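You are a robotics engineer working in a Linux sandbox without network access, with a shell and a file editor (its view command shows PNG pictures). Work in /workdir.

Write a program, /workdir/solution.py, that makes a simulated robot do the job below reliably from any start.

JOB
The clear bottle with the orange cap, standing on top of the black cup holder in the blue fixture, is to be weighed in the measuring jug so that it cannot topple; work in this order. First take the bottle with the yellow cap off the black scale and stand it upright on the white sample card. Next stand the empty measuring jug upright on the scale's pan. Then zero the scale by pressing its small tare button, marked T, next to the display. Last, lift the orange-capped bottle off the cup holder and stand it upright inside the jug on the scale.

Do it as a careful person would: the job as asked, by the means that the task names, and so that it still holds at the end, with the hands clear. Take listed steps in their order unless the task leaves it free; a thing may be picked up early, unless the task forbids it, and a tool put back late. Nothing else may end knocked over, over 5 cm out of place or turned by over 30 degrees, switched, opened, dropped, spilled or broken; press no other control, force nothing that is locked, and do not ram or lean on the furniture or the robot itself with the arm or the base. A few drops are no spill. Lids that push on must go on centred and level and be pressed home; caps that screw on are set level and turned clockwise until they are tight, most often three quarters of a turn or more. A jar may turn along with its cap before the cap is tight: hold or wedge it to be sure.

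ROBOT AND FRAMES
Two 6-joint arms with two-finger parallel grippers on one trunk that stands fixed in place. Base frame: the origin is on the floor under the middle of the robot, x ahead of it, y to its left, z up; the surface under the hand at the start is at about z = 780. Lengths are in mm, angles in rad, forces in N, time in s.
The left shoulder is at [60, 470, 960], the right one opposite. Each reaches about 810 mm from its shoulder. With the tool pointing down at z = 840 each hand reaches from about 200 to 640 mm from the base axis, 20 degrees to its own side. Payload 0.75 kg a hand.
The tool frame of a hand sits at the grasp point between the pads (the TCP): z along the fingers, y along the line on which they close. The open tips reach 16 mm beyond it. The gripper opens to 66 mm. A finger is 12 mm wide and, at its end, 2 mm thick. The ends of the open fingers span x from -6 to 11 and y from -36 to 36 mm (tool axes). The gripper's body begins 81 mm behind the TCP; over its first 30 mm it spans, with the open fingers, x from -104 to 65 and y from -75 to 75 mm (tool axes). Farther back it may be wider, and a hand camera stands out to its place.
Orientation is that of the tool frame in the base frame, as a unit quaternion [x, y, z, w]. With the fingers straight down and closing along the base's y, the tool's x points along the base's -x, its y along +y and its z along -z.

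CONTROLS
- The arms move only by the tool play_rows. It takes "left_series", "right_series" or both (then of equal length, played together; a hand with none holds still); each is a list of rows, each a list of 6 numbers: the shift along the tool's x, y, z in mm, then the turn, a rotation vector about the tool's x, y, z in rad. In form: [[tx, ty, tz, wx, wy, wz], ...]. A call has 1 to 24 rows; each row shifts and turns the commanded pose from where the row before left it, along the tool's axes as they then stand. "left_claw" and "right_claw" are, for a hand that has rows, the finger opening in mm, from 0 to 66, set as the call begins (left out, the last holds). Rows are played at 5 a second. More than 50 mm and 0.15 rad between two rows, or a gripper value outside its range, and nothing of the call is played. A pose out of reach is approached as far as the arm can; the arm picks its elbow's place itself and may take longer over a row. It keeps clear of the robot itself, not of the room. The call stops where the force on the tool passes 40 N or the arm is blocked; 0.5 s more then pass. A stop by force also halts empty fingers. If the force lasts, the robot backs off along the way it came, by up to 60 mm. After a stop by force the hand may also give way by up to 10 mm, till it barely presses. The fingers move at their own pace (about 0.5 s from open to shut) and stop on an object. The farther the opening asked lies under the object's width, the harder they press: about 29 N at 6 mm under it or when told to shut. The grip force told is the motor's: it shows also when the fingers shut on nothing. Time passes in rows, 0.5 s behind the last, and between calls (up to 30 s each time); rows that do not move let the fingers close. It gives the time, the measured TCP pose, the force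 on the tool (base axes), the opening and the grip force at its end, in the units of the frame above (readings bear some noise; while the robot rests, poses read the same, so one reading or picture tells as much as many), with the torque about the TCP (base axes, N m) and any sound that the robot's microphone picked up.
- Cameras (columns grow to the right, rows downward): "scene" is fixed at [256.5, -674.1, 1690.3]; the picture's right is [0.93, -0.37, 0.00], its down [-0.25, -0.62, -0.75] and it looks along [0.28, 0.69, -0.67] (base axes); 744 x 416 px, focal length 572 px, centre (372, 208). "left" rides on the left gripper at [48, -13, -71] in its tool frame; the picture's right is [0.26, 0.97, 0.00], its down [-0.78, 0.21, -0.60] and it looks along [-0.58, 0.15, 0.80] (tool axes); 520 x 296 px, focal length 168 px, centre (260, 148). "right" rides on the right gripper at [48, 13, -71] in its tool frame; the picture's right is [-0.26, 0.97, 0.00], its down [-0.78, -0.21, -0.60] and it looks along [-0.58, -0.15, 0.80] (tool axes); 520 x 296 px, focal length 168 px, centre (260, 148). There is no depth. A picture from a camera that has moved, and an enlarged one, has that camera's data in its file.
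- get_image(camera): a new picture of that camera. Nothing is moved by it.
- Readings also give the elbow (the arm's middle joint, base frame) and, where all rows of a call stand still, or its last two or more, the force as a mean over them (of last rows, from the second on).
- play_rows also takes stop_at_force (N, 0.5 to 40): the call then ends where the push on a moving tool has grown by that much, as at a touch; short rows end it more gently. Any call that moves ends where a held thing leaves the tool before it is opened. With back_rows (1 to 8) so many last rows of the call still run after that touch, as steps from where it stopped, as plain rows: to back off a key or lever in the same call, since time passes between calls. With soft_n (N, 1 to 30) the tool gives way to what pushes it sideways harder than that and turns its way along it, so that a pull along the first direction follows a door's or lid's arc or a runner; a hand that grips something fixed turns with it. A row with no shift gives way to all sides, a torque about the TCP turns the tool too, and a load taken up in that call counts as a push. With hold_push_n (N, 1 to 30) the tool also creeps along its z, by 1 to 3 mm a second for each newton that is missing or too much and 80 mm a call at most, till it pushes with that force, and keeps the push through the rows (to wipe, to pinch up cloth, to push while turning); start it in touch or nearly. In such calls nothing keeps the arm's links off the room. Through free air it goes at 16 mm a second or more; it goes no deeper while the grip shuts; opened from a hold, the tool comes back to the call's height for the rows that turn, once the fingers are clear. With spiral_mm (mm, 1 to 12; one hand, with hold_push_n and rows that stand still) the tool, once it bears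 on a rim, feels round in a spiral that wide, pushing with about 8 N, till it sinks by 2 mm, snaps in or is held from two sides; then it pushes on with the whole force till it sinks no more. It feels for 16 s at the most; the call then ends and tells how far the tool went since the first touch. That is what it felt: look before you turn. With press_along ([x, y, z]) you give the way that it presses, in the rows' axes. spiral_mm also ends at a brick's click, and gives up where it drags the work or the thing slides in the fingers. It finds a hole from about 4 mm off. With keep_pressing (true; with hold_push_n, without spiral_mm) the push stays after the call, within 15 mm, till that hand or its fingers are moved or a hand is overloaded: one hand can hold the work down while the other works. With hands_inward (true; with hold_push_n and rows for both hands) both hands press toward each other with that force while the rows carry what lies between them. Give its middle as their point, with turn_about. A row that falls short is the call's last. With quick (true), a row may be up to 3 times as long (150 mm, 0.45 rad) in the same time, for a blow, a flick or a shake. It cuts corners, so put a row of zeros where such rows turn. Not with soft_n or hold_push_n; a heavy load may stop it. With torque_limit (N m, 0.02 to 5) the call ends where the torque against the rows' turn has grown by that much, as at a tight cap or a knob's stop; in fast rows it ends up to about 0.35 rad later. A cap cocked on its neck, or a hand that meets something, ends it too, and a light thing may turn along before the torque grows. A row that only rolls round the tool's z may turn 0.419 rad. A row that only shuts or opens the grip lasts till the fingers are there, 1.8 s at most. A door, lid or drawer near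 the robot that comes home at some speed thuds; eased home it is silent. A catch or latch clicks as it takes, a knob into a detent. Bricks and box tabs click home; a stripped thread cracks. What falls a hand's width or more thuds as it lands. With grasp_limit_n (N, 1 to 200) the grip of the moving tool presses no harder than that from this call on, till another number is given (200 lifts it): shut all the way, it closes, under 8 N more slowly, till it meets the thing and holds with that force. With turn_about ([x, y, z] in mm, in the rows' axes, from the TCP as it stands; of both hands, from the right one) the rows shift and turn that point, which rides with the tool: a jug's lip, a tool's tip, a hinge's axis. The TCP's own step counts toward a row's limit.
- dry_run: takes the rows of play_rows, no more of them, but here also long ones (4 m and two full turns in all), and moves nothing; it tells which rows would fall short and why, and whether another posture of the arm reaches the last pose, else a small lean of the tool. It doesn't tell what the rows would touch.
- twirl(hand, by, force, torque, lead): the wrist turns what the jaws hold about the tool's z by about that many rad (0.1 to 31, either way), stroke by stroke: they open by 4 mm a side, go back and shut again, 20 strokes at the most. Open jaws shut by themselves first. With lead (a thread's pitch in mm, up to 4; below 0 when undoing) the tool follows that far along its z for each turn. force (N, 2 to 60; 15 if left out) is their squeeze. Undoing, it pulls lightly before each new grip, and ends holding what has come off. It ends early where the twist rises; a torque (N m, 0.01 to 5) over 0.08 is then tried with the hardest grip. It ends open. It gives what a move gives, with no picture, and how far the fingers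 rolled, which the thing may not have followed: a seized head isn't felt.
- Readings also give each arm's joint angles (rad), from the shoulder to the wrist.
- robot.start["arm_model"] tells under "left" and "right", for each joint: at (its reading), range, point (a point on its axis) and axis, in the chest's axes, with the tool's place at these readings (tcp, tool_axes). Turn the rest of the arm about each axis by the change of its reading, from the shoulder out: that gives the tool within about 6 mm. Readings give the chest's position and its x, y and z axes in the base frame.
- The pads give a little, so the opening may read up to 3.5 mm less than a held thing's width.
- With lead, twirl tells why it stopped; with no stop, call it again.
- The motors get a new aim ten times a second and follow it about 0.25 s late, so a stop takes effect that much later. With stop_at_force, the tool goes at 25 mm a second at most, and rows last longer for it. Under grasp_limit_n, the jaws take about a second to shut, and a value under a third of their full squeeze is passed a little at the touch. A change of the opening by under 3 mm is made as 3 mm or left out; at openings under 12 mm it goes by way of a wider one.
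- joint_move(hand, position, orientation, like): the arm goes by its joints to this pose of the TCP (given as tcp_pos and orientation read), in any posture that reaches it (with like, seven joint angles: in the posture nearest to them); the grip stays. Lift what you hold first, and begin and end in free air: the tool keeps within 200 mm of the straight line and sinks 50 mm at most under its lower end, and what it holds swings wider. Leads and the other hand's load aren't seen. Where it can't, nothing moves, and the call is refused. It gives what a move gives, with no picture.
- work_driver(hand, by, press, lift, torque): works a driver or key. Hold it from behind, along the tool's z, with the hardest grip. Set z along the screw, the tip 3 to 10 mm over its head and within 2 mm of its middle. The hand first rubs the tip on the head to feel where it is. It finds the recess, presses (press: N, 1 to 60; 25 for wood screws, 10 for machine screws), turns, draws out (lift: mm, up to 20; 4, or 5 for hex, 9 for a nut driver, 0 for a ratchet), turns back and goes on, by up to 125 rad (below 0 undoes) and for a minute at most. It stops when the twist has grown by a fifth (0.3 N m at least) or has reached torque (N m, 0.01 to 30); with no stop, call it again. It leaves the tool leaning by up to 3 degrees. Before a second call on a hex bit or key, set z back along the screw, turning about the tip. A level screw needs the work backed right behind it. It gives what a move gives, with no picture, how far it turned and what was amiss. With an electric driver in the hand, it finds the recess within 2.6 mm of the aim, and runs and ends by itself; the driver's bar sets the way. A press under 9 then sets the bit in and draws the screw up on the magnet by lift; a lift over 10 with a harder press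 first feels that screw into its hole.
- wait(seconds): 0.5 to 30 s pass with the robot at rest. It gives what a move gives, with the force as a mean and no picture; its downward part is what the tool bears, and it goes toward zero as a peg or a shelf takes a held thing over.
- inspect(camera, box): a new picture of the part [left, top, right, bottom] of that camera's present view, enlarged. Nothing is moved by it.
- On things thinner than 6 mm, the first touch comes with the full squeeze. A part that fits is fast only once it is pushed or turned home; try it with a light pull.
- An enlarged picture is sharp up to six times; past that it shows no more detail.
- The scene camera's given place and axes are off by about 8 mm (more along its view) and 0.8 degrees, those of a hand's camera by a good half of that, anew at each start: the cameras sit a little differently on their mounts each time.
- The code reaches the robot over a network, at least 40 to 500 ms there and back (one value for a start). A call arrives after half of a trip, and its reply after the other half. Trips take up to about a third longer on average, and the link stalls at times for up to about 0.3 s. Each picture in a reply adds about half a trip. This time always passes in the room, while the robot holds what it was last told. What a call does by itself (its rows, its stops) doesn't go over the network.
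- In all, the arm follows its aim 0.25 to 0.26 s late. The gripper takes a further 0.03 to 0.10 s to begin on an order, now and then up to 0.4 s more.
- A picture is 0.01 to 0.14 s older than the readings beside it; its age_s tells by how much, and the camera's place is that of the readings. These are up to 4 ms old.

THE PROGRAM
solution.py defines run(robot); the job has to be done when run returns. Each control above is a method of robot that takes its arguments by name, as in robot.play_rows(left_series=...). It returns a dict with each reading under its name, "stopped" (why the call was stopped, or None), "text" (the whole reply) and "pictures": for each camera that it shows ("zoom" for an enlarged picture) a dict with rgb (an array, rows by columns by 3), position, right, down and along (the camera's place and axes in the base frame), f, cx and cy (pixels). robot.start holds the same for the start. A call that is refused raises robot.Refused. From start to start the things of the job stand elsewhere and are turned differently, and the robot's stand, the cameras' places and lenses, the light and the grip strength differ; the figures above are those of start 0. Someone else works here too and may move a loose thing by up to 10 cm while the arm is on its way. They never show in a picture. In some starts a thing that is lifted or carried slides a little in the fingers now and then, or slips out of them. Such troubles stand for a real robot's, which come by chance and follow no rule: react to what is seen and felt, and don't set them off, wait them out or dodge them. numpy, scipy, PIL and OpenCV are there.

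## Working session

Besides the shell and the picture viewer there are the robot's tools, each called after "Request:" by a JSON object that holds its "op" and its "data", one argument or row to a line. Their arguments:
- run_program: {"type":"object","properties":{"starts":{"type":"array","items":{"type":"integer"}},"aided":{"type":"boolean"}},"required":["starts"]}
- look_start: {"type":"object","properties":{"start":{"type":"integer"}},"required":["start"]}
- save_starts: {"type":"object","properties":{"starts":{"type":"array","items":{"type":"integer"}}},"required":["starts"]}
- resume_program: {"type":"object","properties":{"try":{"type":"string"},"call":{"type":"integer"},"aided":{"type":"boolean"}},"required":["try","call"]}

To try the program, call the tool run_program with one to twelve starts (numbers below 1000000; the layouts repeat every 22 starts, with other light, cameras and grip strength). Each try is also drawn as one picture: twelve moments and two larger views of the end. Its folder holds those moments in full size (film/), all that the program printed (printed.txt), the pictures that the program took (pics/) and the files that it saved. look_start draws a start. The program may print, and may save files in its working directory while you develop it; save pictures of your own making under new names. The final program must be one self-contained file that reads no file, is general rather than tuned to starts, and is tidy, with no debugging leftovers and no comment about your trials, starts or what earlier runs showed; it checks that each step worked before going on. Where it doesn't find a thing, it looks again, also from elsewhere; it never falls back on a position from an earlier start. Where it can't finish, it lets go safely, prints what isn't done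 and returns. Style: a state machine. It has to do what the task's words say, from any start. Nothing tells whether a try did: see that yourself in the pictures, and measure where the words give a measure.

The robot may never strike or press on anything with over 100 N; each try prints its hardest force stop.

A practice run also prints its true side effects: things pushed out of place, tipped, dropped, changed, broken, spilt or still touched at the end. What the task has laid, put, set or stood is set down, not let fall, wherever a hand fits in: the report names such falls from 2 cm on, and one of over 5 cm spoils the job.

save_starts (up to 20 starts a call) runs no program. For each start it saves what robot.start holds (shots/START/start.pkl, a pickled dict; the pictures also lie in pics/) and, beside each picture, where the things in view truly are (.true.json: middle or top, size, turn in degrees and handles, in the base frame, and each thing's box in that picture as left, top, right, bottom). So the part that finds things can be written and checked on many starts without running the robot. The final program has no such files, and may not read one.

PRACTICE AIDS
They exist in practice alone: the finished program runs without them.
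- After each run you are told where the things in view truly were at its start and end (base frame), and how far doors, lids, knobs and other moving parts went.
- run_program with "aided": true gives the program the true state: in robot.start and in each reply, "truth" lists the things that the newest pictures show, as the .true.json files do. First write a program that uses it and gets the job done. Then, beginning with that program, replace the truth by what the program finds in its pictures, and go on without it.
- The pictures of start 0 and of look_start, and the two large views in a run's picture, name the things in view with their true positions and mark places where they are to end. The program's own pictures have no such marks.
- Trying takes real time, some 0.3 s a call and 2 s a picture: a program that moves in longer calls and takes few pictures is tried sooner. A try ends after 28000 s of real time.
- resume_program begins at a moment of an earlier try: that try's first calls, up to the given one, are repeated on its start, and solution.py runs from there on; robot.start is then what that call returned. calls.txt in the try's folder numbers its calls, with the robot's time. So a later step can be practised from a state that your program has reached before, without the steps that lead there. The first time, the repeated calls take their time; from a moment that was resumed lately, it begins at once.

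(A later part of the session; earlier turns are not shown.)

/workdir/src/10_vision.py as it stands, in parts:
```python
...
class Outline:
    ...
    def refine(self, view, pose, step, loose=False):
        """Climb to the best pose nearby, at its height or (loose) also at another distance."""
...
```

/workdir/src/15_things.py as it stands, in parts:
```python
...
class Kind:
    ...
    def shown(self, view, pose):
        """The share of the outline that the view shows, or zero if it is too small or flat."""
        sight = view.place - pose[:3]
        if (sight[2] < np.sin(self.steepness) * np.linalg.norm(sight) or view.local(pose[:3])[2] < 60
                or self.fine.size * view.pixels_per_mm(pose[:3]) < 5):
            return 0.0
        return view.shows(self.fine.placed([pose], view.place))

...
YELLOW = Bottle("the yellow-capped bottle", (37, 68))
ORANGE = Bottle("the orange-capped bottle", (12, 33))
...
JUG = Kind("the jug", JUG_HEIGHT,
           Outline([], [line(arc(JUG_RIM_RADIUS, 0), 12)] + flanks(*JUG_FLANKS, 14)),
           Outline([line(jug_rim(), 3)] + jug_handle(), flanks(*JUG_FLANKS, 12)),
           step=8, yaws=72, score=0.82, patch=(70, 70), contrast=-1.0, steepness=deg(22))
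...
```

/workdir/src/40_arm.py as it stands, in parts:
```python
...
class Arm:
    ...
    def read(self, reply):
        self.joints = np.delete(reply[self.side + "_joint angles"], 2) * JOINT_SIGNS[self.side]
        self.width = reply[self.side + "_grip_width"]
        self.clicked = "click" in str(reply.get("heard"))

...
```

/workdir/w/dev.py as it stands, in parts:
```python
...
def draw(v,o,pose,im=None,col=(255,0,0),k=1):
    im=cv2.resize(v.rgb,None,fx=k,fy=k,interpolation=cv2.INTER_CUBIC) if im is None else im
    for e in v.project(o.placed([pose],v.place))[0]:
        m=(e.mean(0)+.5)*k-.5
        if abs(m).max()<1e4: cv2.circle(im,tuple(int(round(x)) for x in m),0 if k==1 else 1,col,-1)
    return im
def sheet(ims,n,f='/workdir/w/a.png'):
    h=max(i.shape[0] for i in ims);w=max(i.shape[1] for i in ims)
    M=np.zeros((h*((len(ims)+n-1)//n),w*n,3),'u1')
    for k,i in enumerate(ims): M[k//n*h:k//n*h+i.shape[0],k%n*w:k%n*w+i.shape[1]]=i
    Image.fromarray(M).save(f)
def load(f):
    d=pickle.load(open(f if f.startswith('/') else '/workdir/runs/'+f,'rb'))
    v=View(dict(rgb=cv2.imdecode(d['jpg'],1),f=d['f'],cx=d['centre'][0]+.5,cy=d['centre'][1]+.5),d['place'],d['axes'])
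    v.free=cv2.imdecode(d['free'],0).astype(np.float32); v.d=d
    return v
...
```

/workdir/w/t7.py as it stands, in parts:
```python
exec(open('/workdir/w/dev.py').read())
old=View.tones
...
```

Request:
{"op": "run_program", "data": {
  "starts": [126,129,130,131,132,133,134,135,137,139,140,142],
  "aided": true
}}

```text
start 126: the program ran to its end; ended at 362 s after 251 calls; force stops 0; side effects: none; picture: runs/019_start126/film.png
truly, at the start (base frame, mm): spare bottle with the yellow cap middle [398.0, 70.0, 893.0], turned -90.0 degrees; test card top [648.0, 290.0, 782.0], turned -93.0 degrees; measuring jug middle [362.0, 261.0, 852.0], turned 157.0 degrees; bench scale pan top [398.0, 70.0, 798.0], turned -90.0 degrees; bench scale tare button middle [294.0, 15.0, 799.0], slid to -0.0 (shut 0.0, open 2.0); plastic bottle middle [735.0, -239.0, 1111.0], turned 68.0 degrees; hex key middle [520.0, -460.0, 782.0], turned -70.0 degrees; clamp lever middle [624.0, -245.0, 954.0], turned to 0.0 degrees (shut 0.0, open 75.0); bottle cap middle [398.0, 70.0, 983.0], turned -90.0 degrees
truly, at the end (base frame, mm): spare bottle with the yellow cap middle [651.0, 291.0, 878.0], turned -57.0 degrees; test card top [648.0, 290.0, 782.0], turned -93.0 degrees; measuring jug middle [391.0, 82.0, 870.0], turned 115.0 degrees; bench scale pan top [398.0, 70.0, 798.0], turned -90.0 degrees; bench scale tare button middle [294.0, 15.0, 799.0], slid to -0.0 (shut 0.0, open 2.0); plastic bottle middle [396.0, 70.0, 897.0], turned 107.0 degrees; jug top [397.0, 69.0, 802.0], turned 115.0 degrees; tall bottle middle [650.0, 760.0, 893.0], turned -60.0 degrees; spanner middle [505.0, -670.0, 784.0], turned -96.0 degrees; hex key middle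 [520.0, -460.0, 782.0], turned -70.0 degrees
truly, parts that move: bench scale tare button slides from 0 (shut) to 2 (open) mm: -0 at the start, -0 to 2 on the way, -0 at the end; clamp lever turns from 0 (shut) to 75 (open) degrees: 0 at the start, 0 to 0 on the way, 0 at the end; front hold-down finger turns from 0 (shut) to 80 (open) degrees: 0 at the start, 0 to 0 on the way, 0 at the end; black star knob turns from 0 (shut) to 270 (open) degrees: 0 at the start, 0 to 0 on the way, 0 at the end; brass thumb screw turns from 0 (shut) to 360 (open) degrees: 0 at the start, 0 to 0 on the way, 0 at the end; left probe tip slides from 0 (shut) to 4 (open) mm: 3 at the start, 3 to 3 on the way, 3 at the end; rear hold-down finger turns from 0 (shut) to 80 (open) degrees: -0 at the start, -0 to -0 on the way, -0 at the end
The job is done.

start 129: the program ran to its end; ended at 374 s after 242 calls; force stops 0; side effects: none; picture: runs/019_start129/film.png
truly, at the start (base frame, mm): spare bottle with the yellow cap middle [398.0, -244.0, 893.0], turned -90.0 degrees; test card top [554.0, 42.0, 782.0], turned -27.0 degrees; measuring jug middle [357.0, 30.0, 852.0], turned 140.0 degrees; bench scale pan top [398.0, -244.0, 798.0], turned -90.0 degrees; bench scale tare button middle [294.0, -299.0, 799.0], slid to -0.0 (shut 0.0, open 2.0); plastic bottle middle [761.0, -350.0, 1111.0], turned 144.0 degrees; bottle cap middle [398.0, -244.0, 983.0], turned -90.0 degrees; bottle cap middle [650.0, 446.0, 1000.0], turned -60.0 degrees; sample bottle two middle [610.0, 566.0, 875.0], turned -98.0 degrees; bench scale middle [380.0, -244.0, 789.0], turned -90.0 degrees; clamp lever middle [624.0, -295.0, 954.0], turned to 0.0 degrees (shut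 0.0, open 75.0); tall bottle middle [650.0, 446.0, 893.0], turned -60.0 degrees
truly, at the end (base frame, mm): spare bottle with the yellow cap middle [557.0, 45.0, 878.0], turned -80.0 degrees; test card top [555.0, 43.0, 782.0], turned -27.0 degrees; measuring jug middle [399.0, -228.0, 870.0], turned 90.0 degrees; bench scale pan top [398.0, -244.0, 798.0], turned -90.0 degrees; plastic bottle middle [406.0, -239.0, 897.0], turned 167.0 degrees; jug top [399.0, -242.0, 802.0], turned 90.0 degrees; bottle cap middle [406.0, -239.0, 987.0], turned 167.0 degrees; hex key middle [520.0, -510.0, 782.0], turned -70.0 degrees; sample bottle two middle [610.0, 566.0, 875.0], turned -98.0 degrees; spanner middle [505.0, -720.0, 784.0], turned -96.0 degrees
truly, parts that move: bench scale tare button slides from 0 (shut) to 2 (open) mm: -0 at the start, -0 to 2 on the way, -0 at the end; clamp lever turns from 0 (shut) to 75 (open) degrees: 0 at the start, 0 to 0 on the way, 0 at the end; brass thumb screw turns from 0 (shut) to 360 (open) degrees: 0 at the start, 0 to 0 on the way, 0 at the end; black star knob turns from 0 (shut) to 270 (open) degrees: 0 at the start, 0 to 0 on the way, 0 at the end; front hold-down finger turns from 0 (shut) to 80 (open) degrees: 0 at the start, 0 to 0 on the way, 0 at the end; front probe tip slides from 0 (shut) to 4 (open) mm: 3.3 at the start, 3.3 to 3.4 on the way, 3.4 at the end; left probe tip slides from 0 (shut) to 4 (open) mm: 3 at the start, 2.9 to 3 on the way, 2.9 at the end; rear hold-down finger turns from 0 (shut) to 80 (open) degrees: -0 at the start, -0 to -0 on the way, -0 at the end
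The job is done.

start 130: the program ran to its end; ended at 410 s after 254 calls; force stops 0; side effects: none; picture: runs/019_start130/film.png
truly, at the start (base frame, mm): spare bottle with the yellow cap middle [311.0, -180.0, 893.0], turned -90.0 degrees; test card top [657.0, 111.0, 782.0], turned -11.0 degrees; measuring jug middle [351.0, 148.0, 852.0], turned -139.0 degrees; bench scale pan top [311.0, -180.0, 798.0], turned -90.0 degrees; bench scale tare button middle [207.0, -235.0, 799.0], slid to -0.0 (shut 0.0, open 2.0); plastic bottle middle [775.0, -351.0, 1111.0], turned 41.0 degrees; bottle cap middle [563.0, 510.0, 1000.0], turned -60.0 degrees; bottle cap middle [311.0, -180.0, 983.0], turned -90.0 degrees; tall bottle middle [563.0, 510.0, 893.0], turned -60.0 degrees; clamp lever middle [624.0, -345.0, 954.0], turned to 0.0 degrees (shut 0.0, open 75.0); sample bottle two middle [523.0, 630.0, 875.0], turned -98.0 degrees; front hold-down finger middle [696.0, -370.0, 1019.0], turned to 0.0 degrees (shut 0.0, open 80.0); black star knob middle [669.0, -326.0, 960.0], turned to 0.0 degrees (shut 0.0, open 270.0); hex key middle [520.0, -560.0, 782.0], turned -70.0 degrees
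truly, at the end (base frame, mm): spare bottle with the yellow cap middle [660.0, 112.0, 878.0], turned -52.0 degrees; measuring jug middle [300.0, -175.0, 870.0], turned 123.0 degrees; plastic bottle middle [309.0, -180.0, 897.0], turned 80.0 degrees; hex key middle [520.0, -560.0, 782.0], turned -70.0 degrees; bottle cap middle [309.0, -180.0, 987.0], turned 80.0 degrees; clamp lever middle [624.0, -345.0, 954.0], turned to 0.0 degrees (shut 0.0, open 75.0)
truly, parts that move: bench scale tare button slides from 0 (shut) to 2 (open) mm: -0 at the start, -0 to 2 on the way, -0 at the end; clamp lever turns from 0 (shut) to 75 (open) degrees: 0 at the start, 0 to 0 on the way, 0 at the end; front hold-down finger turns from 0 (shut) to 80 (open) degrees: 0 at the start, 0 to 0 on the way, 0 at the end; black star knob turns from 0 (shut) to 270 (open) degrees: 0 at the start, 0 to 0 on the way, 0 at the end; brass thumb screw turns from 0 (shut) to 360 (open) degrees: 0 at the start, 0 to 0 on the way, 0 at the end; front probe tip slides from 0 (shut) to 4 (open) mm: 3.3 at the start, 3.3 to 3.4 on the way, 3.4 at the end; left probe tip slides from 0 (shut) to 4 (open) mm: 3 at the start, 3 to 3 on the way, 3 at the end; rear hold-down finger turns from 0 (shut) to 80 (open) degrees: -0 at the start, -0 to -0 on the way, -0 at the end
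The job is done.

start 131: the program ran to its end; ended at 302 s after 216 calls; force stops 0; side effects: none; picture: runs/019_start131/film.png
truly, at the start (base frame, mm): spare bottle with the yellow cap middle [398.0, -23.0, 893.0], turned -90.0 degrees; test card top [569.0, 169.0, 782.0], turned -165.0 degrees; measuring jug middle [360.0, 305.0, 852.0], turned -27.0 degrees; bench scale pan top [398.0, -23.0, 798.0], turned -90.0 degrees; plastic bottle middle [767.0, -274.0, 1111.0], turned -121.0 degrees; jug top [347.0, 312.0, 784.0], turned -27.0 degrees; clamp lever middle [624.0, -295.0, 954.0], turned to 0.0 degrees (shut 0.0, open 75.0); bottle cap middle [650.0, 667.0, 1000.0], turned -60.0 degrees; hex key middle [520.0, -510.0, 782.0], turned -70.0 degrees; front hold-down finger middle [696.0, -320.0, 1019.0], turned to 0.0 degrees (shut 0.0, open 80.0)
truly, at the end (base frame, mm): spare bottle with the yellow cap middle [562.0, 172.0, 878.0], turned -66.0 degrees; test card top [569.0, 169.0, 782.0], turned -165.0 degrees; measuring jug middle [407.0, -34.0, 870.0], turned -47.0 degrees; plastic bottle middle [399.0, -30.0, 897.0], turned -86.0 degrees; hex key middle [520.0, -510.0, 782.0], turned -70.0 degrees; spanner middle [505.0, -720.0, 784.0], turned -96.0 degrees
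truly, parts that move: clamp lever turns from 0 (shut) to 75 (open) degrees: 0 at the start, 0 to 0 on the way, 0 at the end; front hold-down finger turns from 0 (shut) to 80 (open) degrees: 0 at the start, 0 to 0 on the way, 0 at the end; bench scale tare button slides from 0 (shut) to 2 (open) mm: -0 at the start, -0 to 2 on the way, -0 at the end; black star knob turns from 0 (shut) to 270 (open) degrees: 0 at the start, 0 to 0 on the way, 0 at the end; brass thumb screw turns from 0 (shut) to 360 (open) degrees: 0 at the start, 0 to 0 on the way, 0 at the end; front probe tip slides from 0 (shut) to 4 (open) mm: 3.2 at the start, 3.2 to 3.2 on the way, 3.2 at the end; rear hold-down finger turns from 0 (shut) to 80 (open) degrees: -0 at the start, -0 to -0 on the way, -0 at the end
The job is done.

start 132: the program ran to its end; ended at 335 s after 221 calls; force stops 0; side effects: none; picture: runs/019_start132/film.png
truly, at the start (base frame, mm): spare bottle with the yellow cap middle [398.0, 43.0, 893.0], turned -90.0 degrees; test card top [629.0, 194.0, 782.0], turned -140.0 degrees; measuring jug middle [388.0, 384.0, 852.0], turned 108.0 degrees; bench scale pan top [398.0, 43.0, 798.0], turned -90.0 degrees; bench scale tare button middle [294.0, -12.0, 799.0], slid to -0.0 (shut 0.0, open 2.0); plastic bottle middle [740.0, -281.0, 1111.0], turned 44.0 degrees; jug top [393.0, 370.0, 784.0], turned 108.0 degrees; clamp lever middle [624.0, -295.0, 954.0], turned to 0.0 degrees (shut 0.0, open 75.0); hex key middle [520.0, -510.0, 782.0], turned -70.0 degrees; front hold-down finger middle [696.0, -320.0, 1019.0], turned to 0.0 degrees (shut 0.0, open 80.0)
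truly, at the end (base frame, mm): spare bottle with the yellow cap middle [631.0, 194.0, 878.0], turned -64.0 degrees; test card top [631.0, 194.0, 782.0], turned -140.0 degrees; measuring jug middle [390.0, 50.0, 870.0], turned 116.0 degrees; bench scale tare button middle [294.0, -12.0, 799.0], slid to -0.0 (shut 0.0, open 2.0); plastic bottle middle [398.0, 43.0, 897.0], turned 85.0 degrees; hex key middle [520.0, -510.0, 782.0], turned -70.0 degrees; bottle cap middle [650.0, 733.0, 1000.0], turned -60.0 degrees; spanner middle [505.0, -720.0, 784.0], turned -96.0 degrees
truly, parts that move: bench scale tare button slides from 0 (shut) to 2 (open) mm: -0 at the start, -0 to 2 on the way, -0 at the end; clamp lever turns from 0 (shut) to 75 (open) degrees: 0 at the start, 0 to 0 on the way, 0 at the end; front hold-down finger turns from 0 (shut) to 80 (open) degrees: 0 at the start, 0 to 0 on the way, 0 at the end; black star knob turns from 0 (shut) to 270 (open) degrees: 0 at the start, 0 to 0 on the way, 0 at the end; brass thumb screw turns from 0 (shut) to 360 (open) degrees: 0 at the start, 0 to 0 on the way, 0 at the end; front probe tip slides from 0 (shut) to 4 (open) mm: 3.2 at the start, 3.2 to 3.2 on the way, 3.2 at the end
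The job is done.

start 133: the program ran to its end; ended at 345 s after 232 calls; force stops 0; side effects: none; picture: runs/019_start133/film.png
truly, at the start (base frame, mm): spare bottle with the yellow cap middle [398.0, -79.0, 893.0], turned -90.0 degrees; test card top [702.0, 154.0, 782.0], turned 50.0 degrees; measuring jug middle [404.0, 172.0, 852.0], turned -23.0 degrees; bench scale pan top [398.0, -79.0, 798.0], turned -90.0 degrees; bench scale tare button middle [294.0, -134.0, 799.0], slid to -0.0 (shut 0.0, open 2.0); plastic bottle middle [749.0, -339.0, 1111.0], turned -122.0 degrees; clamp lever middle [624.0, -345.0, 954.0], turned to 0.0 degrees (shut 0.0, open 75.0); bottle cap middle [650.0, 611.0, 1000.0], turned -60.0 degrees; front hold-down finger middle [696.0, -370.0, 1019.0], turned to 0.0 degrees (shut 0.0, open 80.0); bottle cap middle [398.0, -79.0, 983.0], turned -90.0 degrees; black star knob middle [669.0, -326.0, 960.0], turned to 0.0 degrees (shut 0.0, open 270.0); hex key middle [520.0, -560.0, 782.0], turned -70.0 degrees
truly, at the end (base frame, mm): spare bottle with the yellow cap middle [694.0, 154.0, 878.0], turned -58.0 degrees; test card top [703.0, 153.0, 782.0], turned 50.0 degrees; measuring jug middle [410.0, -88.0, 870.0], turned -30.0 degrees; plastic bottle middle [402.0, -80.0, 897.0], turned -84.0 degrees; hex key middle [520.0, -560.0, 782.0], turned -70.0 degrees; clamp lever middle [624.0, -345.0, 954.0], turned to 0.0 degrees (shut 0.0, open 75.0)
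truly, parts that move: bench scale tare button slides from 0 (shut) to 2 (open) mm: -0 at the start, -0 to 2 on the way, -0 at the end; clamp lever turns from 0 (shut) to 75 (open) degrees: 0 at the start, 0 to 0 on the way, 0 at the end; front hold-down finger turns from 0 (shut) to 80 (open) degrees: 0 at the start, 0 to 0 on the way, 0 at the end; black star knob turns from 0 (shut) to 270 (open) degrees: 0 at the start, 0 to 0 on the way, 0 at the end; brass thumb screw turns from 0 (shut) to 360 (open) degrees: 0 at the start, 0 to 0 on the way, 0 at the end; left probe tip slides from 0 (shut) to 4 (open) mm: 3 at the start, 3 to 3 on the way, 3 at the end; rear hold-down finger turns from 0 (shut) to 80 (open) degrees: -0 at the start, -0 to -0 on the way, -0 at the end
The job is done.

start 134: the program ran to its end; ended at 403 s after 254 calls; force stops 0; side effects: none; picture: runs/019_start134/film.png
truly, at the start (base frame, mm): spare bottle with the yellow cap middle [398.0, -193.0, 893.0], turned -90.0 degrees; test card top [586.0, 161.0, 782.0], turned -14.0 degrees; measuring jug middle [367.0, 94.0, 852.0], turned -162.0 degrees; bench scale pan top [398.0, -193.0, 798.0], turned -90.0 degrees; bench scale tare button middle [294.0, -248.0, 799.0], slid to -0.0 (shut 0.0, open 2.0); plastic bottle middle [772.0, -377.0, 1111.0], turned 142.0 degrees; bottle cap middle [398.0, -193.0, 983.0], turned -90.0 degrees; bottle cap middle [650.0, 497.0, 1000.0], turned -60.0 degrees; clamp lever middle [624.0, -395.0, 954.0], turned to 0.0 degrees (shut 0.0, open 75.0); front hold-down finger middle [696.0, -420.0, 1019.0], turned to 0.0 degrees (shut 0.0, open 80.0); black star knob middle [669.0, -376.0, 960.0], turned to 0.0 degrees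 (shut 0.0, open 270.0); tall bottle middle [650.0, 497.0, 893.0], turned -60.0 degrees
truly, at the end (base frame, mm): spare bottle with the yellow cap middle [588.0, 161.0, 878.0], turned -58.0 degrees; test card top [586.0, 161.0, 782.0], turned -14.0 degrees; measuring jug middle [391.0, -172.0, 870.0], turned 112.0 degrees; plastic bottle middle [398.0, -185.0, 897.0], turned 174.0 degrees; hex key middle [520.0, -610.0, 782.0], turned -70.0 degrees; clamp lever middle [624.0, -395.0, 954.0], turned to 0.0 degrees (shut 0.0, open 75.0); bottle cap middle [398.0, -185.0, 987.0], turned 174.0 degrees
truly, parts that move: bench scale tare button slides from 0 (shut) to 2 (open) mm: -0 at the start, -0 to 2 on the way, -0 at the end; clamp lever turns from 0 (shut) to 75 (open) degrees: 0 at the start, 0 to 0 on the way, 0 at the end; front hold-down finger turns from 0 (shut) to 80 (open) degrees: 0 at the start, 0 to 0 on the way, 0 at the end; black star knob turns from 0 (shut) to 270 (open) degrees: 0 at the start, 0 to 0 on the way, 0 at the end; front probe tip slides from 0 (shut) to 4 (open) mm: 3.2 at the start, 3.2 to 3.4 on the way, 3.4 at the end; rear hold-down finger turns from 0 (shut) to 80 (open) degrees: -0 at the start, -0 to -0 on the way, -0 at the end; rear steel lock screw turns from 0 (shut) to 180 (open) degrees: 0 at the start, 0 to 0 on the way, 0 at the end
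The job is done.

start 135: the program ran to its end; ended at 341 s after 258 calls; force stops 0; side effects: none; picture: runs/019_start135/film.png
truly, at the start (base frame, mm): spare bottle with the yellow cap middle [398.0, -160.0, 893.0], turned -90.0 degrees; test card top [653.0, 239.0, 782.0], turned 48.0 degrees; measuring jug middle [320.0, 103.0, 852.0], turned -20.0 degrees; bench scale pan top [398.0, -160.0, 798.0], turned -90.0 degrees; bench scale tare button middle [294.0, -215.0, 799.0], slid to -0.0 (shut 0.0, open 2.0); plastic bottle middle [779.0, -402.0, 1111.0], turned -66.0 degrees; bottle cap middle [398.0, -160.0, 983.0], turned -90.0 degrees; bottle cap middle [650.0, 530.0, 1000.0], turned -60.0 degrees; bench scale middle [380.0, -160.0, 789.0], turned -90.0 degrees; tall bottle middle [650.0, 530.0, 893.0], turned -60.0 degrees
truly, at the end (base frame, mm): spare bottle with the yellow cap middle [652.0, 239.0, 878.0], turned -49.0 degrees; test card top [653.0, 239.0, 782.0], turned 48.0 degrees; measuring jug middle [416.0, -161.0, 870.0], turned -16.0 degrees; bench scale tare button middle [294.0, -215.0, 799.0], slid to -0.0 (shut 0.0, open 2.0); plastic bottle middle [406.0, -156.0, 897.0], turned -30.0 degrees; bottle cap middle [650.0, 530.0, 1000.0], turned -60.0 degrees; hex key middle [520.0, -610.0, 782.0], turned -70.0 degrees; clamp lever middle [624.0, -395.0, 954.0], turned to 0.0 degrees (shut 0.0, open 75.0); sample bottle two middle [610.0, 650.0, 875.0], turned -98.0 degrees
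truly, parts that move: bench scale tare button slides from 0 (shut) to 2 (open) mm: -0 at the start, -0 to 2 on the way, -0 at the end; clamp lever turns from 0 (shut) to 75 (open) degrees: 0 at the start, 0 to 0 on the way, 0 at the end; black star knob turns from 0 (shut) to 270 (open) degrees: 0 at the start, 0 to 0 on the way, 0 at the end; front hold-down finger turns from 0 (shut) to 80 (open) degrees: 0 at the start, 0 to 0 on the way, 0 at the end; front probe tip slides from 0 (shut) to 4 (open) mm: 3.2 at the start, 3.2 to 3.4 on the way, 3.4 at the end; brass thumb screw turns from 0 (shut) to 360 (open) degrees: 0 at the start, 0 to 0 on the way, 0 at the end; rear hold-down finger turns from 0 (shut) to 80 (open) degrees: -0 at the start, -0 to -0 on the way, -0 at the end
The job is done.

start 137: the program ran to its end; ended at 372 s after 240 calls; force stops 0; side effects: none; picture: runs/019_start137/film.png
truly, at the start (base frame, mm): spare bottle with the yellow cap middle [398.0, -185.0, 893.0], turned -90.0 degrees; test card top [702.0, 168.0, 782.0], turned -136.0 degrees; measuring jug middle [443.0, 29.0, 852.0], turned -56.0 degrees; bench scale pan top [398.0, -185.0, 798.0], turned -90.0 degrees; bench scale tare button middle [294.0, -240.0, 799.0], slid to -0.0 (shut 0.0, open 2.0); plastic bottle middle [739.0, -288.0, 1111.0], turned 38.0 degrees; jug top [435.0, 41.0, 784.0], turned -56.0 degrees; bottle cap middle [398.0, -185.0, 983.0], turned -90.0 degrees; bottle cap middle [650.0, 505.0, 1000.0], turned -60.0 degrees; clamp lever middle [624.0, -295.0, 954.0], turned to 0.0 degrees (shut 0.0, open 75.0); hex key middle [520.0, -510.0, 782.0], turned -70.0 degrees; brass thumb screw middle [636.0, -302.0,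 921.0], turned to 0.0 degrees (shut 0.0, open 360.0); front hold-down finger middle [696.0, -320.0, 1019.0], turned to 0.0 degrees (shut 0.0, open 80.0); tall bottle middle [650.0, 505.0, 893.0], turned -60.0 degrees
truly, at the end (base frame, mm): spare bottle with the yellow cap middle [700.0, 166.0, 878.0], turned -53.0 degrees; test card top [703.0, 167.0, 782.0], turned -136.0 degrees; measuring jug middle [407.0, -192.0, 870.0], turned -68.0 degrees; bench scale tare button middle [294.0, -240.0, 799.0], slid to -0.0 (shut 0.0, open 2.0); plastic bottle middle [405.0, -179.0, 897.0], turned 64.0 degrees; hex key middle [520.0, -510.0, 782.0], turned -70.0 degrees; bottle cap middle [405.0, -179.0, 987.0], turned 64.0 degrees; spanner middle [505.0, -720.0, 784.0], turned -96.0 degrees
truly, parts that move: bench scale tare button slides from 0 (shut) to 2 (open) mm: -0 at the start, -0 to 2 on the way, -0 at the end; clamp lever turns from 0 (shut) to 75 (open) degrees: 0 at the start, 0 to 0 on the way, 0 at the end; brass thumb screw turns from 0 (shut) to 360 (open) degrees: 0 at the start, 0 to 0 on the way, 0 at the end; front hold-down finger turns from 0 (shut) to 80 (open) degrees: 0 at the start, 0 to 0 on the way, 0 at the end; black star knob turns from 0 (shut) to 270 (open) degrees: 0 at the start, 0 to 0 on the way, 0 at the end; front probe tip slides from 0 (shut) to 4 (open) mm: 3.2 at the start, 3.2 to 3.4 on the way, 3.4 at the end; left probe tip slides from 0 (shut) to 4 (open) mm: 3 at the start, 3 to 3 on the way, 3 at the end; rear hold-down finger turns from 0 (shut) to 80 (open) degrees: -0 at the start, -0 to -0 on the way, -0 at the end
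The job is done.

start 139: the program ran to its end; ended at 366 s after 245 calls; force stops 0; side effects: none; picture: runs/019_start139/film.png
truly, at the start (base frame, mm): spare bottle with the yellow cap middle [337.0, -130.0, 893.0], turned -90.0 degrees; test card top [501.0, 238.0, 782.0], turned 54.0 degrees; measuring jug middle [303.0, 208.0, 852.0], turned 110.0 degrees; bench scale pan top [337.0, -130.0, 798.0], turned -90.0 degrees; bench scale tare button middle [233.0, -185.0, 799.0], slid to -0.0 (shut 0.0, open 2.0); plastic bottle middle [771.0, -307.0, 1111.0], turned -127.0 degrees; bottle cap middle [589.0, 560.0, 1000.0], turned -60.0 degrees; bottle cap middle [337.0, -130.0, 983.0], turned -90.0 degrees; tall bottle middle [589.0, 560.0, 893.0], turned -60.0 degrees; clamp lever middle [624.0, -295.0, 954.0], turned to 0.0 degrees (shut 0.0, open 75.0); hex key middle [520.0, -510.0, 782.0], turned -70.0 degrees; sample bottle two middle [549.0, 680.0, 875.0], turned -98.0 degrees; brass thumb screw middle [636.0, -302.0, 921.0], turned to 0.0 degrees (shut 0.0, open 360.0); front hold-down finger middle [696.0, -320.0, 1019.0], turned to 0.0 degrees (shut 0.0, open 80.0)
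truly, at the end (base frame, mm): spare bottle with the yellow cap middle [496.0, 236.0, 878.0], turned -53.0 degrees; test card top [501.0, 238.0, 782.0], turned 54.0 degrees; measuring jug middle [334.0, -123.0, 870.0], turned 119.0 degrees; bench scale tare button middle [233.0, -185.0, 799.0], slid to -0.0 (shut 0.0, open 2.0); plastic bottle middle [342.0, -131.0, 897.0], turned -90.0 degrees; bottle cap middle [589.0, 560.0, 1000.0], turned -60.0 degrees; sample bottle two middle [549.0, 680.0, 875.0], turned -98.0 degrees; tall bottle middle [589.0, 560.0, 893.0], turned -60.0 degrees; bottle cap middle [496.0, 236.0, 967.0], turned -53.0 degrees; sample bottle one middle [549.0, 790.0, 875.0], turned -80.0 degrees
truly, parts that move: bench scale tare button slides from 0 (shut) to 2 (open) mm: -0 at the start, -0 to 2 on the way, -0 at the end; clamp lever turns from 0 (shut) to 75 (open) degrees: 0 at the start, 0 to 0 on the way, 0 at the end; brass thumb screw turns from 0 (shut) to 360 (open) degrees: 0 at the start, 0 to 0 on the way, 0 at the end; front hold-down finger turns from 0 (shut) to 80 (open) degrees: 0 at the start, 0 to 0 on the way, 0 at the end; black star knob turns from 0 (shut) to 270 (open) degrees: 0 at the start, 0 to 0 on the way, 0 at the end; front probe tip slides from 0 (shut) to 4 (open) mm: 3.2 at the start, 3.2 to 3.4 on the way, 3.4 at the end; rear hold-down finger turns from 0 (shut) to 80 (open) degrees: -0 at the start, -0 to -0 on the way, -0 at the end; rear steel lock screw turns from 0 (shut) to 180 (open) degrees: 0 at the start, 0 to 0 on the way, 0 at the end
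The job is done.

start 140: the program ran to its end; ended at 410 s after 261 calls; force stops 0; side effects: none; picture: runs/019_start140/film.png
truly, at the start (base frame, mm): spare bottle with the yellow cap middle [398.0, -118.0, 893.0], turned -90.0 degrees; test card top [687.0, 143.0, 782.0], turned -41.0 degrees; measuring jug middle [365.0, 236.0, 852.0], turned -12.0 degrees; bench scale pan top [398.0, -118.0, 798.0], turned -90.0 degrees; bench scale tare button middle [294.0, -173.0, 799.0], slid to -0.0 (shut 0.0, open 2.0); plastic bottle middle [731.0, -190.0, 1111.0], turned 175.0 degrees; bottle cap middle [650.0, 572.0, 1000.0], turned -60.0 degrees; bottle cap middle [398.0, -118.0, 983.0], turned -90.0 degrees; hex key middle [520.0, -410.0, 782.0], turned -70.0 degrees
truly, at the end (base frame, mm): spare bottle with the yellow cap middle [695.0, 138.0, 878.0], turned -58.0 degrees; test card top [689.0, 142.0, 782.0], turned -41.0 degrees; measuring jug middle [403.0, -127.0, 870.0], turned -70.0 degrees; bench scale tare button middle [294.0, -173.0, 799.0], slid to -0.0 (shut 0.0, open 2.0); plastic bottle middle [392.0, -124.0, 897.0], turned -161.0 degrees; spanner middle [505.0, -620.0, 784.0], turned -96.0 degrees; bottle cap middle [650.0, 572.0, 1000.0], turned -60.0 degrees; sponge middle [520.0, -780.0, 796.0]; hex key middle [520.0, -410.0, 782.0], turned -70.0 degrees; sample bottle two middle [610.0, 692.0, 875.0], turned -98.0 degrees; tall bottle middle [650.0, 572.0, 893.0], turned -60.0 degrees
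truly, parts that move: bench scale tare button slides from 0 (shut) to 2 (open) mm: -0 at the start, -0 to 2 on the way, -0 at the end; clamp lever turns from 0 (shut) to 75 (open) degrees: 0 at the start, 0 to 0 on the way, 0 at the end; brass thumb screw turns from 0 (shut) to 360 (open) degrees: 0 at the start, 0 to 0 on the way, 0 at the end; black star knob turns from 0 (shut) to 270 (open) degrees: 0 at the start, 0 to 0 on the way, 0 at the end; front hold-down finger turns from 0 (shut) to 80 (open) degrees: 0 at the start, 0 to 0 on the way, 0 at the end; front probe tip slides from 0 (shut) to 4 (open) mm: 3.4 at the start, 3.4 to 3.4 on the way, 3.4 at the end; left probe tip slides from 0 (shut) to 4 (open) mm: 3 at the start, 3 to 3 on the way, 3 at the end; rear hold-down finger turns from 0 (shut) to 80 (open) degrees: -0 at the start, -0 to -0 on the way, -0 at the end
The job is done.

start 142: the program ran to its end; ended at 367 s after 247 calls; force stops 0; side effects: none; picture: runs/019_start142/film.png
truly, at the start (base frame, mm): spare bottle with the yellow cap middle [398.0, -271.0, 893.0], turned -90.0 degrees; test card top [608.0, 44.0, 782.0], turned 77.0 degrees; measuring jug middle [405.0, -64.0, 852.0], turned 24.0 degrees; bench scale pan top [398.0, -271.0, 798.0], turned -90.0 degrees; bench scale tare button middle [294.0, -326.0, 799.0], slid to -0.0 (shut 0.0, open 2.0); plastic bottle middle [737.0, -284.0, 1111.0], turned 69.0 degrees; bottle cap middle [398.0, -271.0, 983.0], turned -90.0 degrees; bottle cap middle [650.0, 419.0, 1000.0], turned -60.0 degrees; sample bottle two middle [610.0, 539.0, 875.0], turned -98.0 degrees; clamp lever middle [624.0, -295.0, 954.0], turned to 0.0 degrees (shut 0.0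, open 75.0); bench scale middle [380.0, -271.0, 789.0], turned -90.0 degrees; tall bottle middle [650.0, 419.0, 893.0], turned -60.0 degrees
truly, at the end (base frame, mm): spare bottle with the yellow cap middle [604.0, 48.0, 878.0], turned -77.0 degrees; test card top [609.0, 45.0, 782.0], turned 77.0 degrees; measuring jug middle [408.0, -281.0, 870.0], turned -58.0 degrees; bench scale pan top [398.0, -271.0, 798.0], turned -90.0 degrees; bench scale tare button middle [294.0, -326.0, 799.0], slid to -0.0 (shut 0.0, open 2.0); plastic bottle middle [401.0, -264.0, 897.0], turned 85.0 degrees; jug top [400.0, -268.0, 802.0], turned -58.0 degrees; bottle cap middle [401.0, -264.0, 987.0], turned 85.0 degrees; bottle cap middle [650.0, 419.0, 1000.0], turned -60.0 degrees; hex key middle [520.0, -510.0, 782.0], turned -70.0 degrees; sample bottle two middle [610.0, 539.0, 875.0], turned -98.0 degrees; sample bottle one middle [610.0, 649.0, 875.0], turned -80.0 degrees; spanner middle [505.0, -720.0, 784.0], turned -96.0 degrees
truly, parts that move: bench scale tare button slides from 0 (shut) to 2 (open) mm: -0 at the start, -0 to 2 on the way, -0 at the end; clamp lever turns from 0 (shut) to 75 (open) degrees: 0 at the start, 0 to 0 on the way, 0 at the end; front hold-down finger turns from 0 (shut) to 80 (open) degrees: 0 at the start, 0 to 0 on the way, 0 at the end; black star knob turns from 0 (shut) to 270 (open) degrees: 0 at the start, 0 to 0 on the way, 0 at the end; brass thumb screw turns from 0 (shut) to 360 (open) degrees: 0 at the start, 0 to 0 on the way, 0 at the end; front probe tip slides from 0 (shut) to 4 (open) mm: 3.2 at the start, 3.2 to 3.4 on the way, 3.4 at the end; rear hold-down finger turns from 0 (shut) to 80 (open) degrees: -0 at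 the start, -0 to -0 on the way, -0 at the end
The job is done.
```

```bash
cd /workdir; python3 w/rep.py 019 | cut -c1-400; for s in 126 131 133 140; do grep -h -A1 "^   held" runs/019_start$s/log.txt | grep -v "^--" | sed 's/   */ /g' | awk '/held/{printf "\n%s %s ",$2,$4; for(i=1;i<=NF;i++) if($i ~ /^[YJO][hz][+-]/) printf "%s ",$i} /offset/{printf "%s",$0}'; echo; done
```

```text
019_start126 Y3 J2 O0 apY@38 pk li ca pd apY@79 pk li ca pd apJ@113 pk li SLID J [0, -2, -11, 0, 0] ca SLID J [3, -2, -6, 0, 0] pd tare@146 <click> apO@175 pk li ca pd review@247 "ok" t362 n251 cpu63 Fmax24
019_start129 Y4 J2 O8 apY@36 pk li ca pd apJ@87 pk li ca pd tare@135 <click> apO@163 pk li ca pd review@237 "ok" t372 n242 cpu58 Fmax28
019_start130 Y3 J8 O7 apY@37 pk li ca pd apJ@86 pk li ca pd tare@136 <click> apO@170 pk li ca pd review@250 "ok" t409 n254 cpu49 Fmax34
019_start131 Y7 J1 O7 apY@36 pk li ca pd apJ@73 pk li ca pd tare@112 <click> apO@143 pk li ca pd review@212 "ok" t301 n216 cpu51 Fmax25
019_start132 Y1 J6 O5 apY@36 pk li ca pd apJ@75 pk li ca pd tare@119 <click> apO@146 pk li ca pd review@216 "ok" t333 n221 cpu54 Fmax24
019_start133 Y9 J1 O3 apY@36 pk li ca pd apJ@92 pk li ca pd tare@138 <click> <click> apO@168 pk li ca pd review@228 "ok" t344 n232 cpu57 Fmax28
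019_start134 Y1 J8 O2 apY@35 pk li ca pd apJ@97 pk li ca pd tare@145 <click> apO@176 pk li ca pd review@249 "ok" t401 n254 cpu55 Fmax27
019_start135 Y1 J4 O5 apY@37 pk li ca pd apJ@102 pk li ca pd tare@151 <click> apO@183 pk li ca pd review@253 "ok" t340 n258 cpu56 Fmax27
019_start137 Y3 J7 O3 apY@36 pk li ca pd SLID Y [-1, 2, -6, 0, 0] apJ@98 pk li ca pd tare@146 <click> apO@174 pk li ca pd review@236 "ok" t372 n240 cpu51 Fmax32
019_start139 Y5 J7 O4 apY@39 pk li ca pd apJ@88 pk li ca pd apJ@135 tare@144 <click> apO@169 pk li ca pd review@240 "ok" t365 n245 cpu55 Fmax34
019_start140 Y7 J5 O13 apY@37 pk li ca pd apJ@100 pk li ca pd tare@148 <click> apO@184 pk li ca pd review@257 "ok" t409 n261 cpu58 Fmax25
019_start142 Y6 J3 O4 apY@36 pk li ca pd apJ@94 pk MOVED J in pick_up [-82, -38, 0, 1, 0] apJ@108 pk li ca pd tare@146 <click> apO@176 pk li ca pd review@243 "ok" t367 n247 cpu59 Fmax31

Y 55 Yh+0.72/0.6 Yz-0.21/1.0  offset [ 0.4 0. -3.9] -> [14.5 2.4 -7.3]
Y 59 Yh+0.87/1.0 
Y 91 Yh-0.72/0.6 
Y 94 Yh-0.79/0.6 
J 127 Jh-0.42/0.5 
J 131 Jh-0.53/0.5 
O 204 Oh+0.57/0.6 Oz+0.87/1.0  offset [ 3. 0. -2.5] -> [11.4 -2. -0.1]
O 219 Oh+0.52/0.6 
O 225 Oh+0.52/0.6 

Y 50 Yh+0.97/0.6 Yz-0.45/1.0  offset [ 0.4 0. -3.9] -> [ 6.8 0.8 -6.2]
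Y 54 Yh+0.95/0.6 Yz-0.75/1.0  offset [ 6.8 0.8 -6.2] -> [ 6.4 0.9 -5.8]
J 85 Jh-0.21/0.0 
J 91 Jh-0.20/0.0 
O 167 Oh+0.57/0.6 Oz+0.98/1.0  offset [ 3. 0. -2.5] -> [1.8 1.1 3.8]
O 183 Oh+0.55/0.7 Oz+1.05/1.0  offset [1.8 1.1 3.8] -> [7.7 1.2 4. ]
O 190 Oh+0.59/0.7 Oz+1.20/1.0  offset [7.7 1.2 4. ] -> [9. 1. 5.1]

Y 59 Yh+0.58/0.6 Yz-0.79/1.0  offset [ 2. 0. -3.4] -> [ 9.9 1.5 -0.5]
Y 69 Yh-0.56/0.5 
J 109 Jh-0.29/0.5 
J 115 Jh-0.30/0.5 
O 187 Oh+0.63/0.5 Oz+0.94/1.0  offset [ 2.7 0. -2.8] -> [ 5.4 1. -2.5]
O 200 Oh+0.55/0.5 
O 205 Oh-0.58/0.5 

Y 60 Yh+1.04/1.0 Yz+0.91/1.0  offset [ 2. 0. -3.4] -> [ 0.4 1.6 -4.6]
Y 74 Yh+1.05/1.0 Yz-0.79/1.0  offset [ 0.4 1.6 -4.6] -> [-0.4 1.7 -6.4]
J 115 Jh-0.18/0.0 
J 122 Jh-0.16/0.0 
O 215 Oh+0.56/0.5 Oz-0.13/1.0  offset [ 3. 0. -2.5] -> [15.3 -2.2 11. ]
O 232 Oh+0.55/0.7 Oz-0.18/1.0  offset [15.3 -2.2 11. ] -> [16.2 -0.6 8.9]
O 238 Oh+0.57/0.7 Oz-0.20/1.0  offset [16.2 -0.6 8.9] -> [16.8 -0.5 10.8]
```

```bash
cd /workdir; cat > w/t8.py <<'E'
exec(open('/workdir/w/dev.py').read())
import re
KN=dict(Y=YELLOW,O=ORANGE,J=JUG)
ims=[]
for d in sys.argv[1:]:
    seen=set()
    for f in sorted(glob.glob(f'/workdir/runs/{d}/v*[t].pkl')):
        v=load(f)
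        if not v.d.get('exp') or v.d['exp'][0] in seen: continue
        n,e=v.d['exp'];kind=KN[n];seen.add(n)
        fits=[kind.fine.refine(v,e-(0,0,s,0),2,loose=True) for s in range(-4,25,4)]
        q,s=max(fits,key=lambda f:f[1])
        im=draw(v,kind.fine,e,col=(0,120,255));im=draw(v,kind.fine,q,im)
        cv2.putText(im,f'{d} {(q-e)[:3].round()} {s:.2f} {kind.shown(v,q):.1f}',(5,15),0,.5,(0,255,0))
        ims.append(im)
sheet(ims,3)
E
python3 w/t8.py 019_start126 019_start131 019_start133
```

```text
(no output)
```

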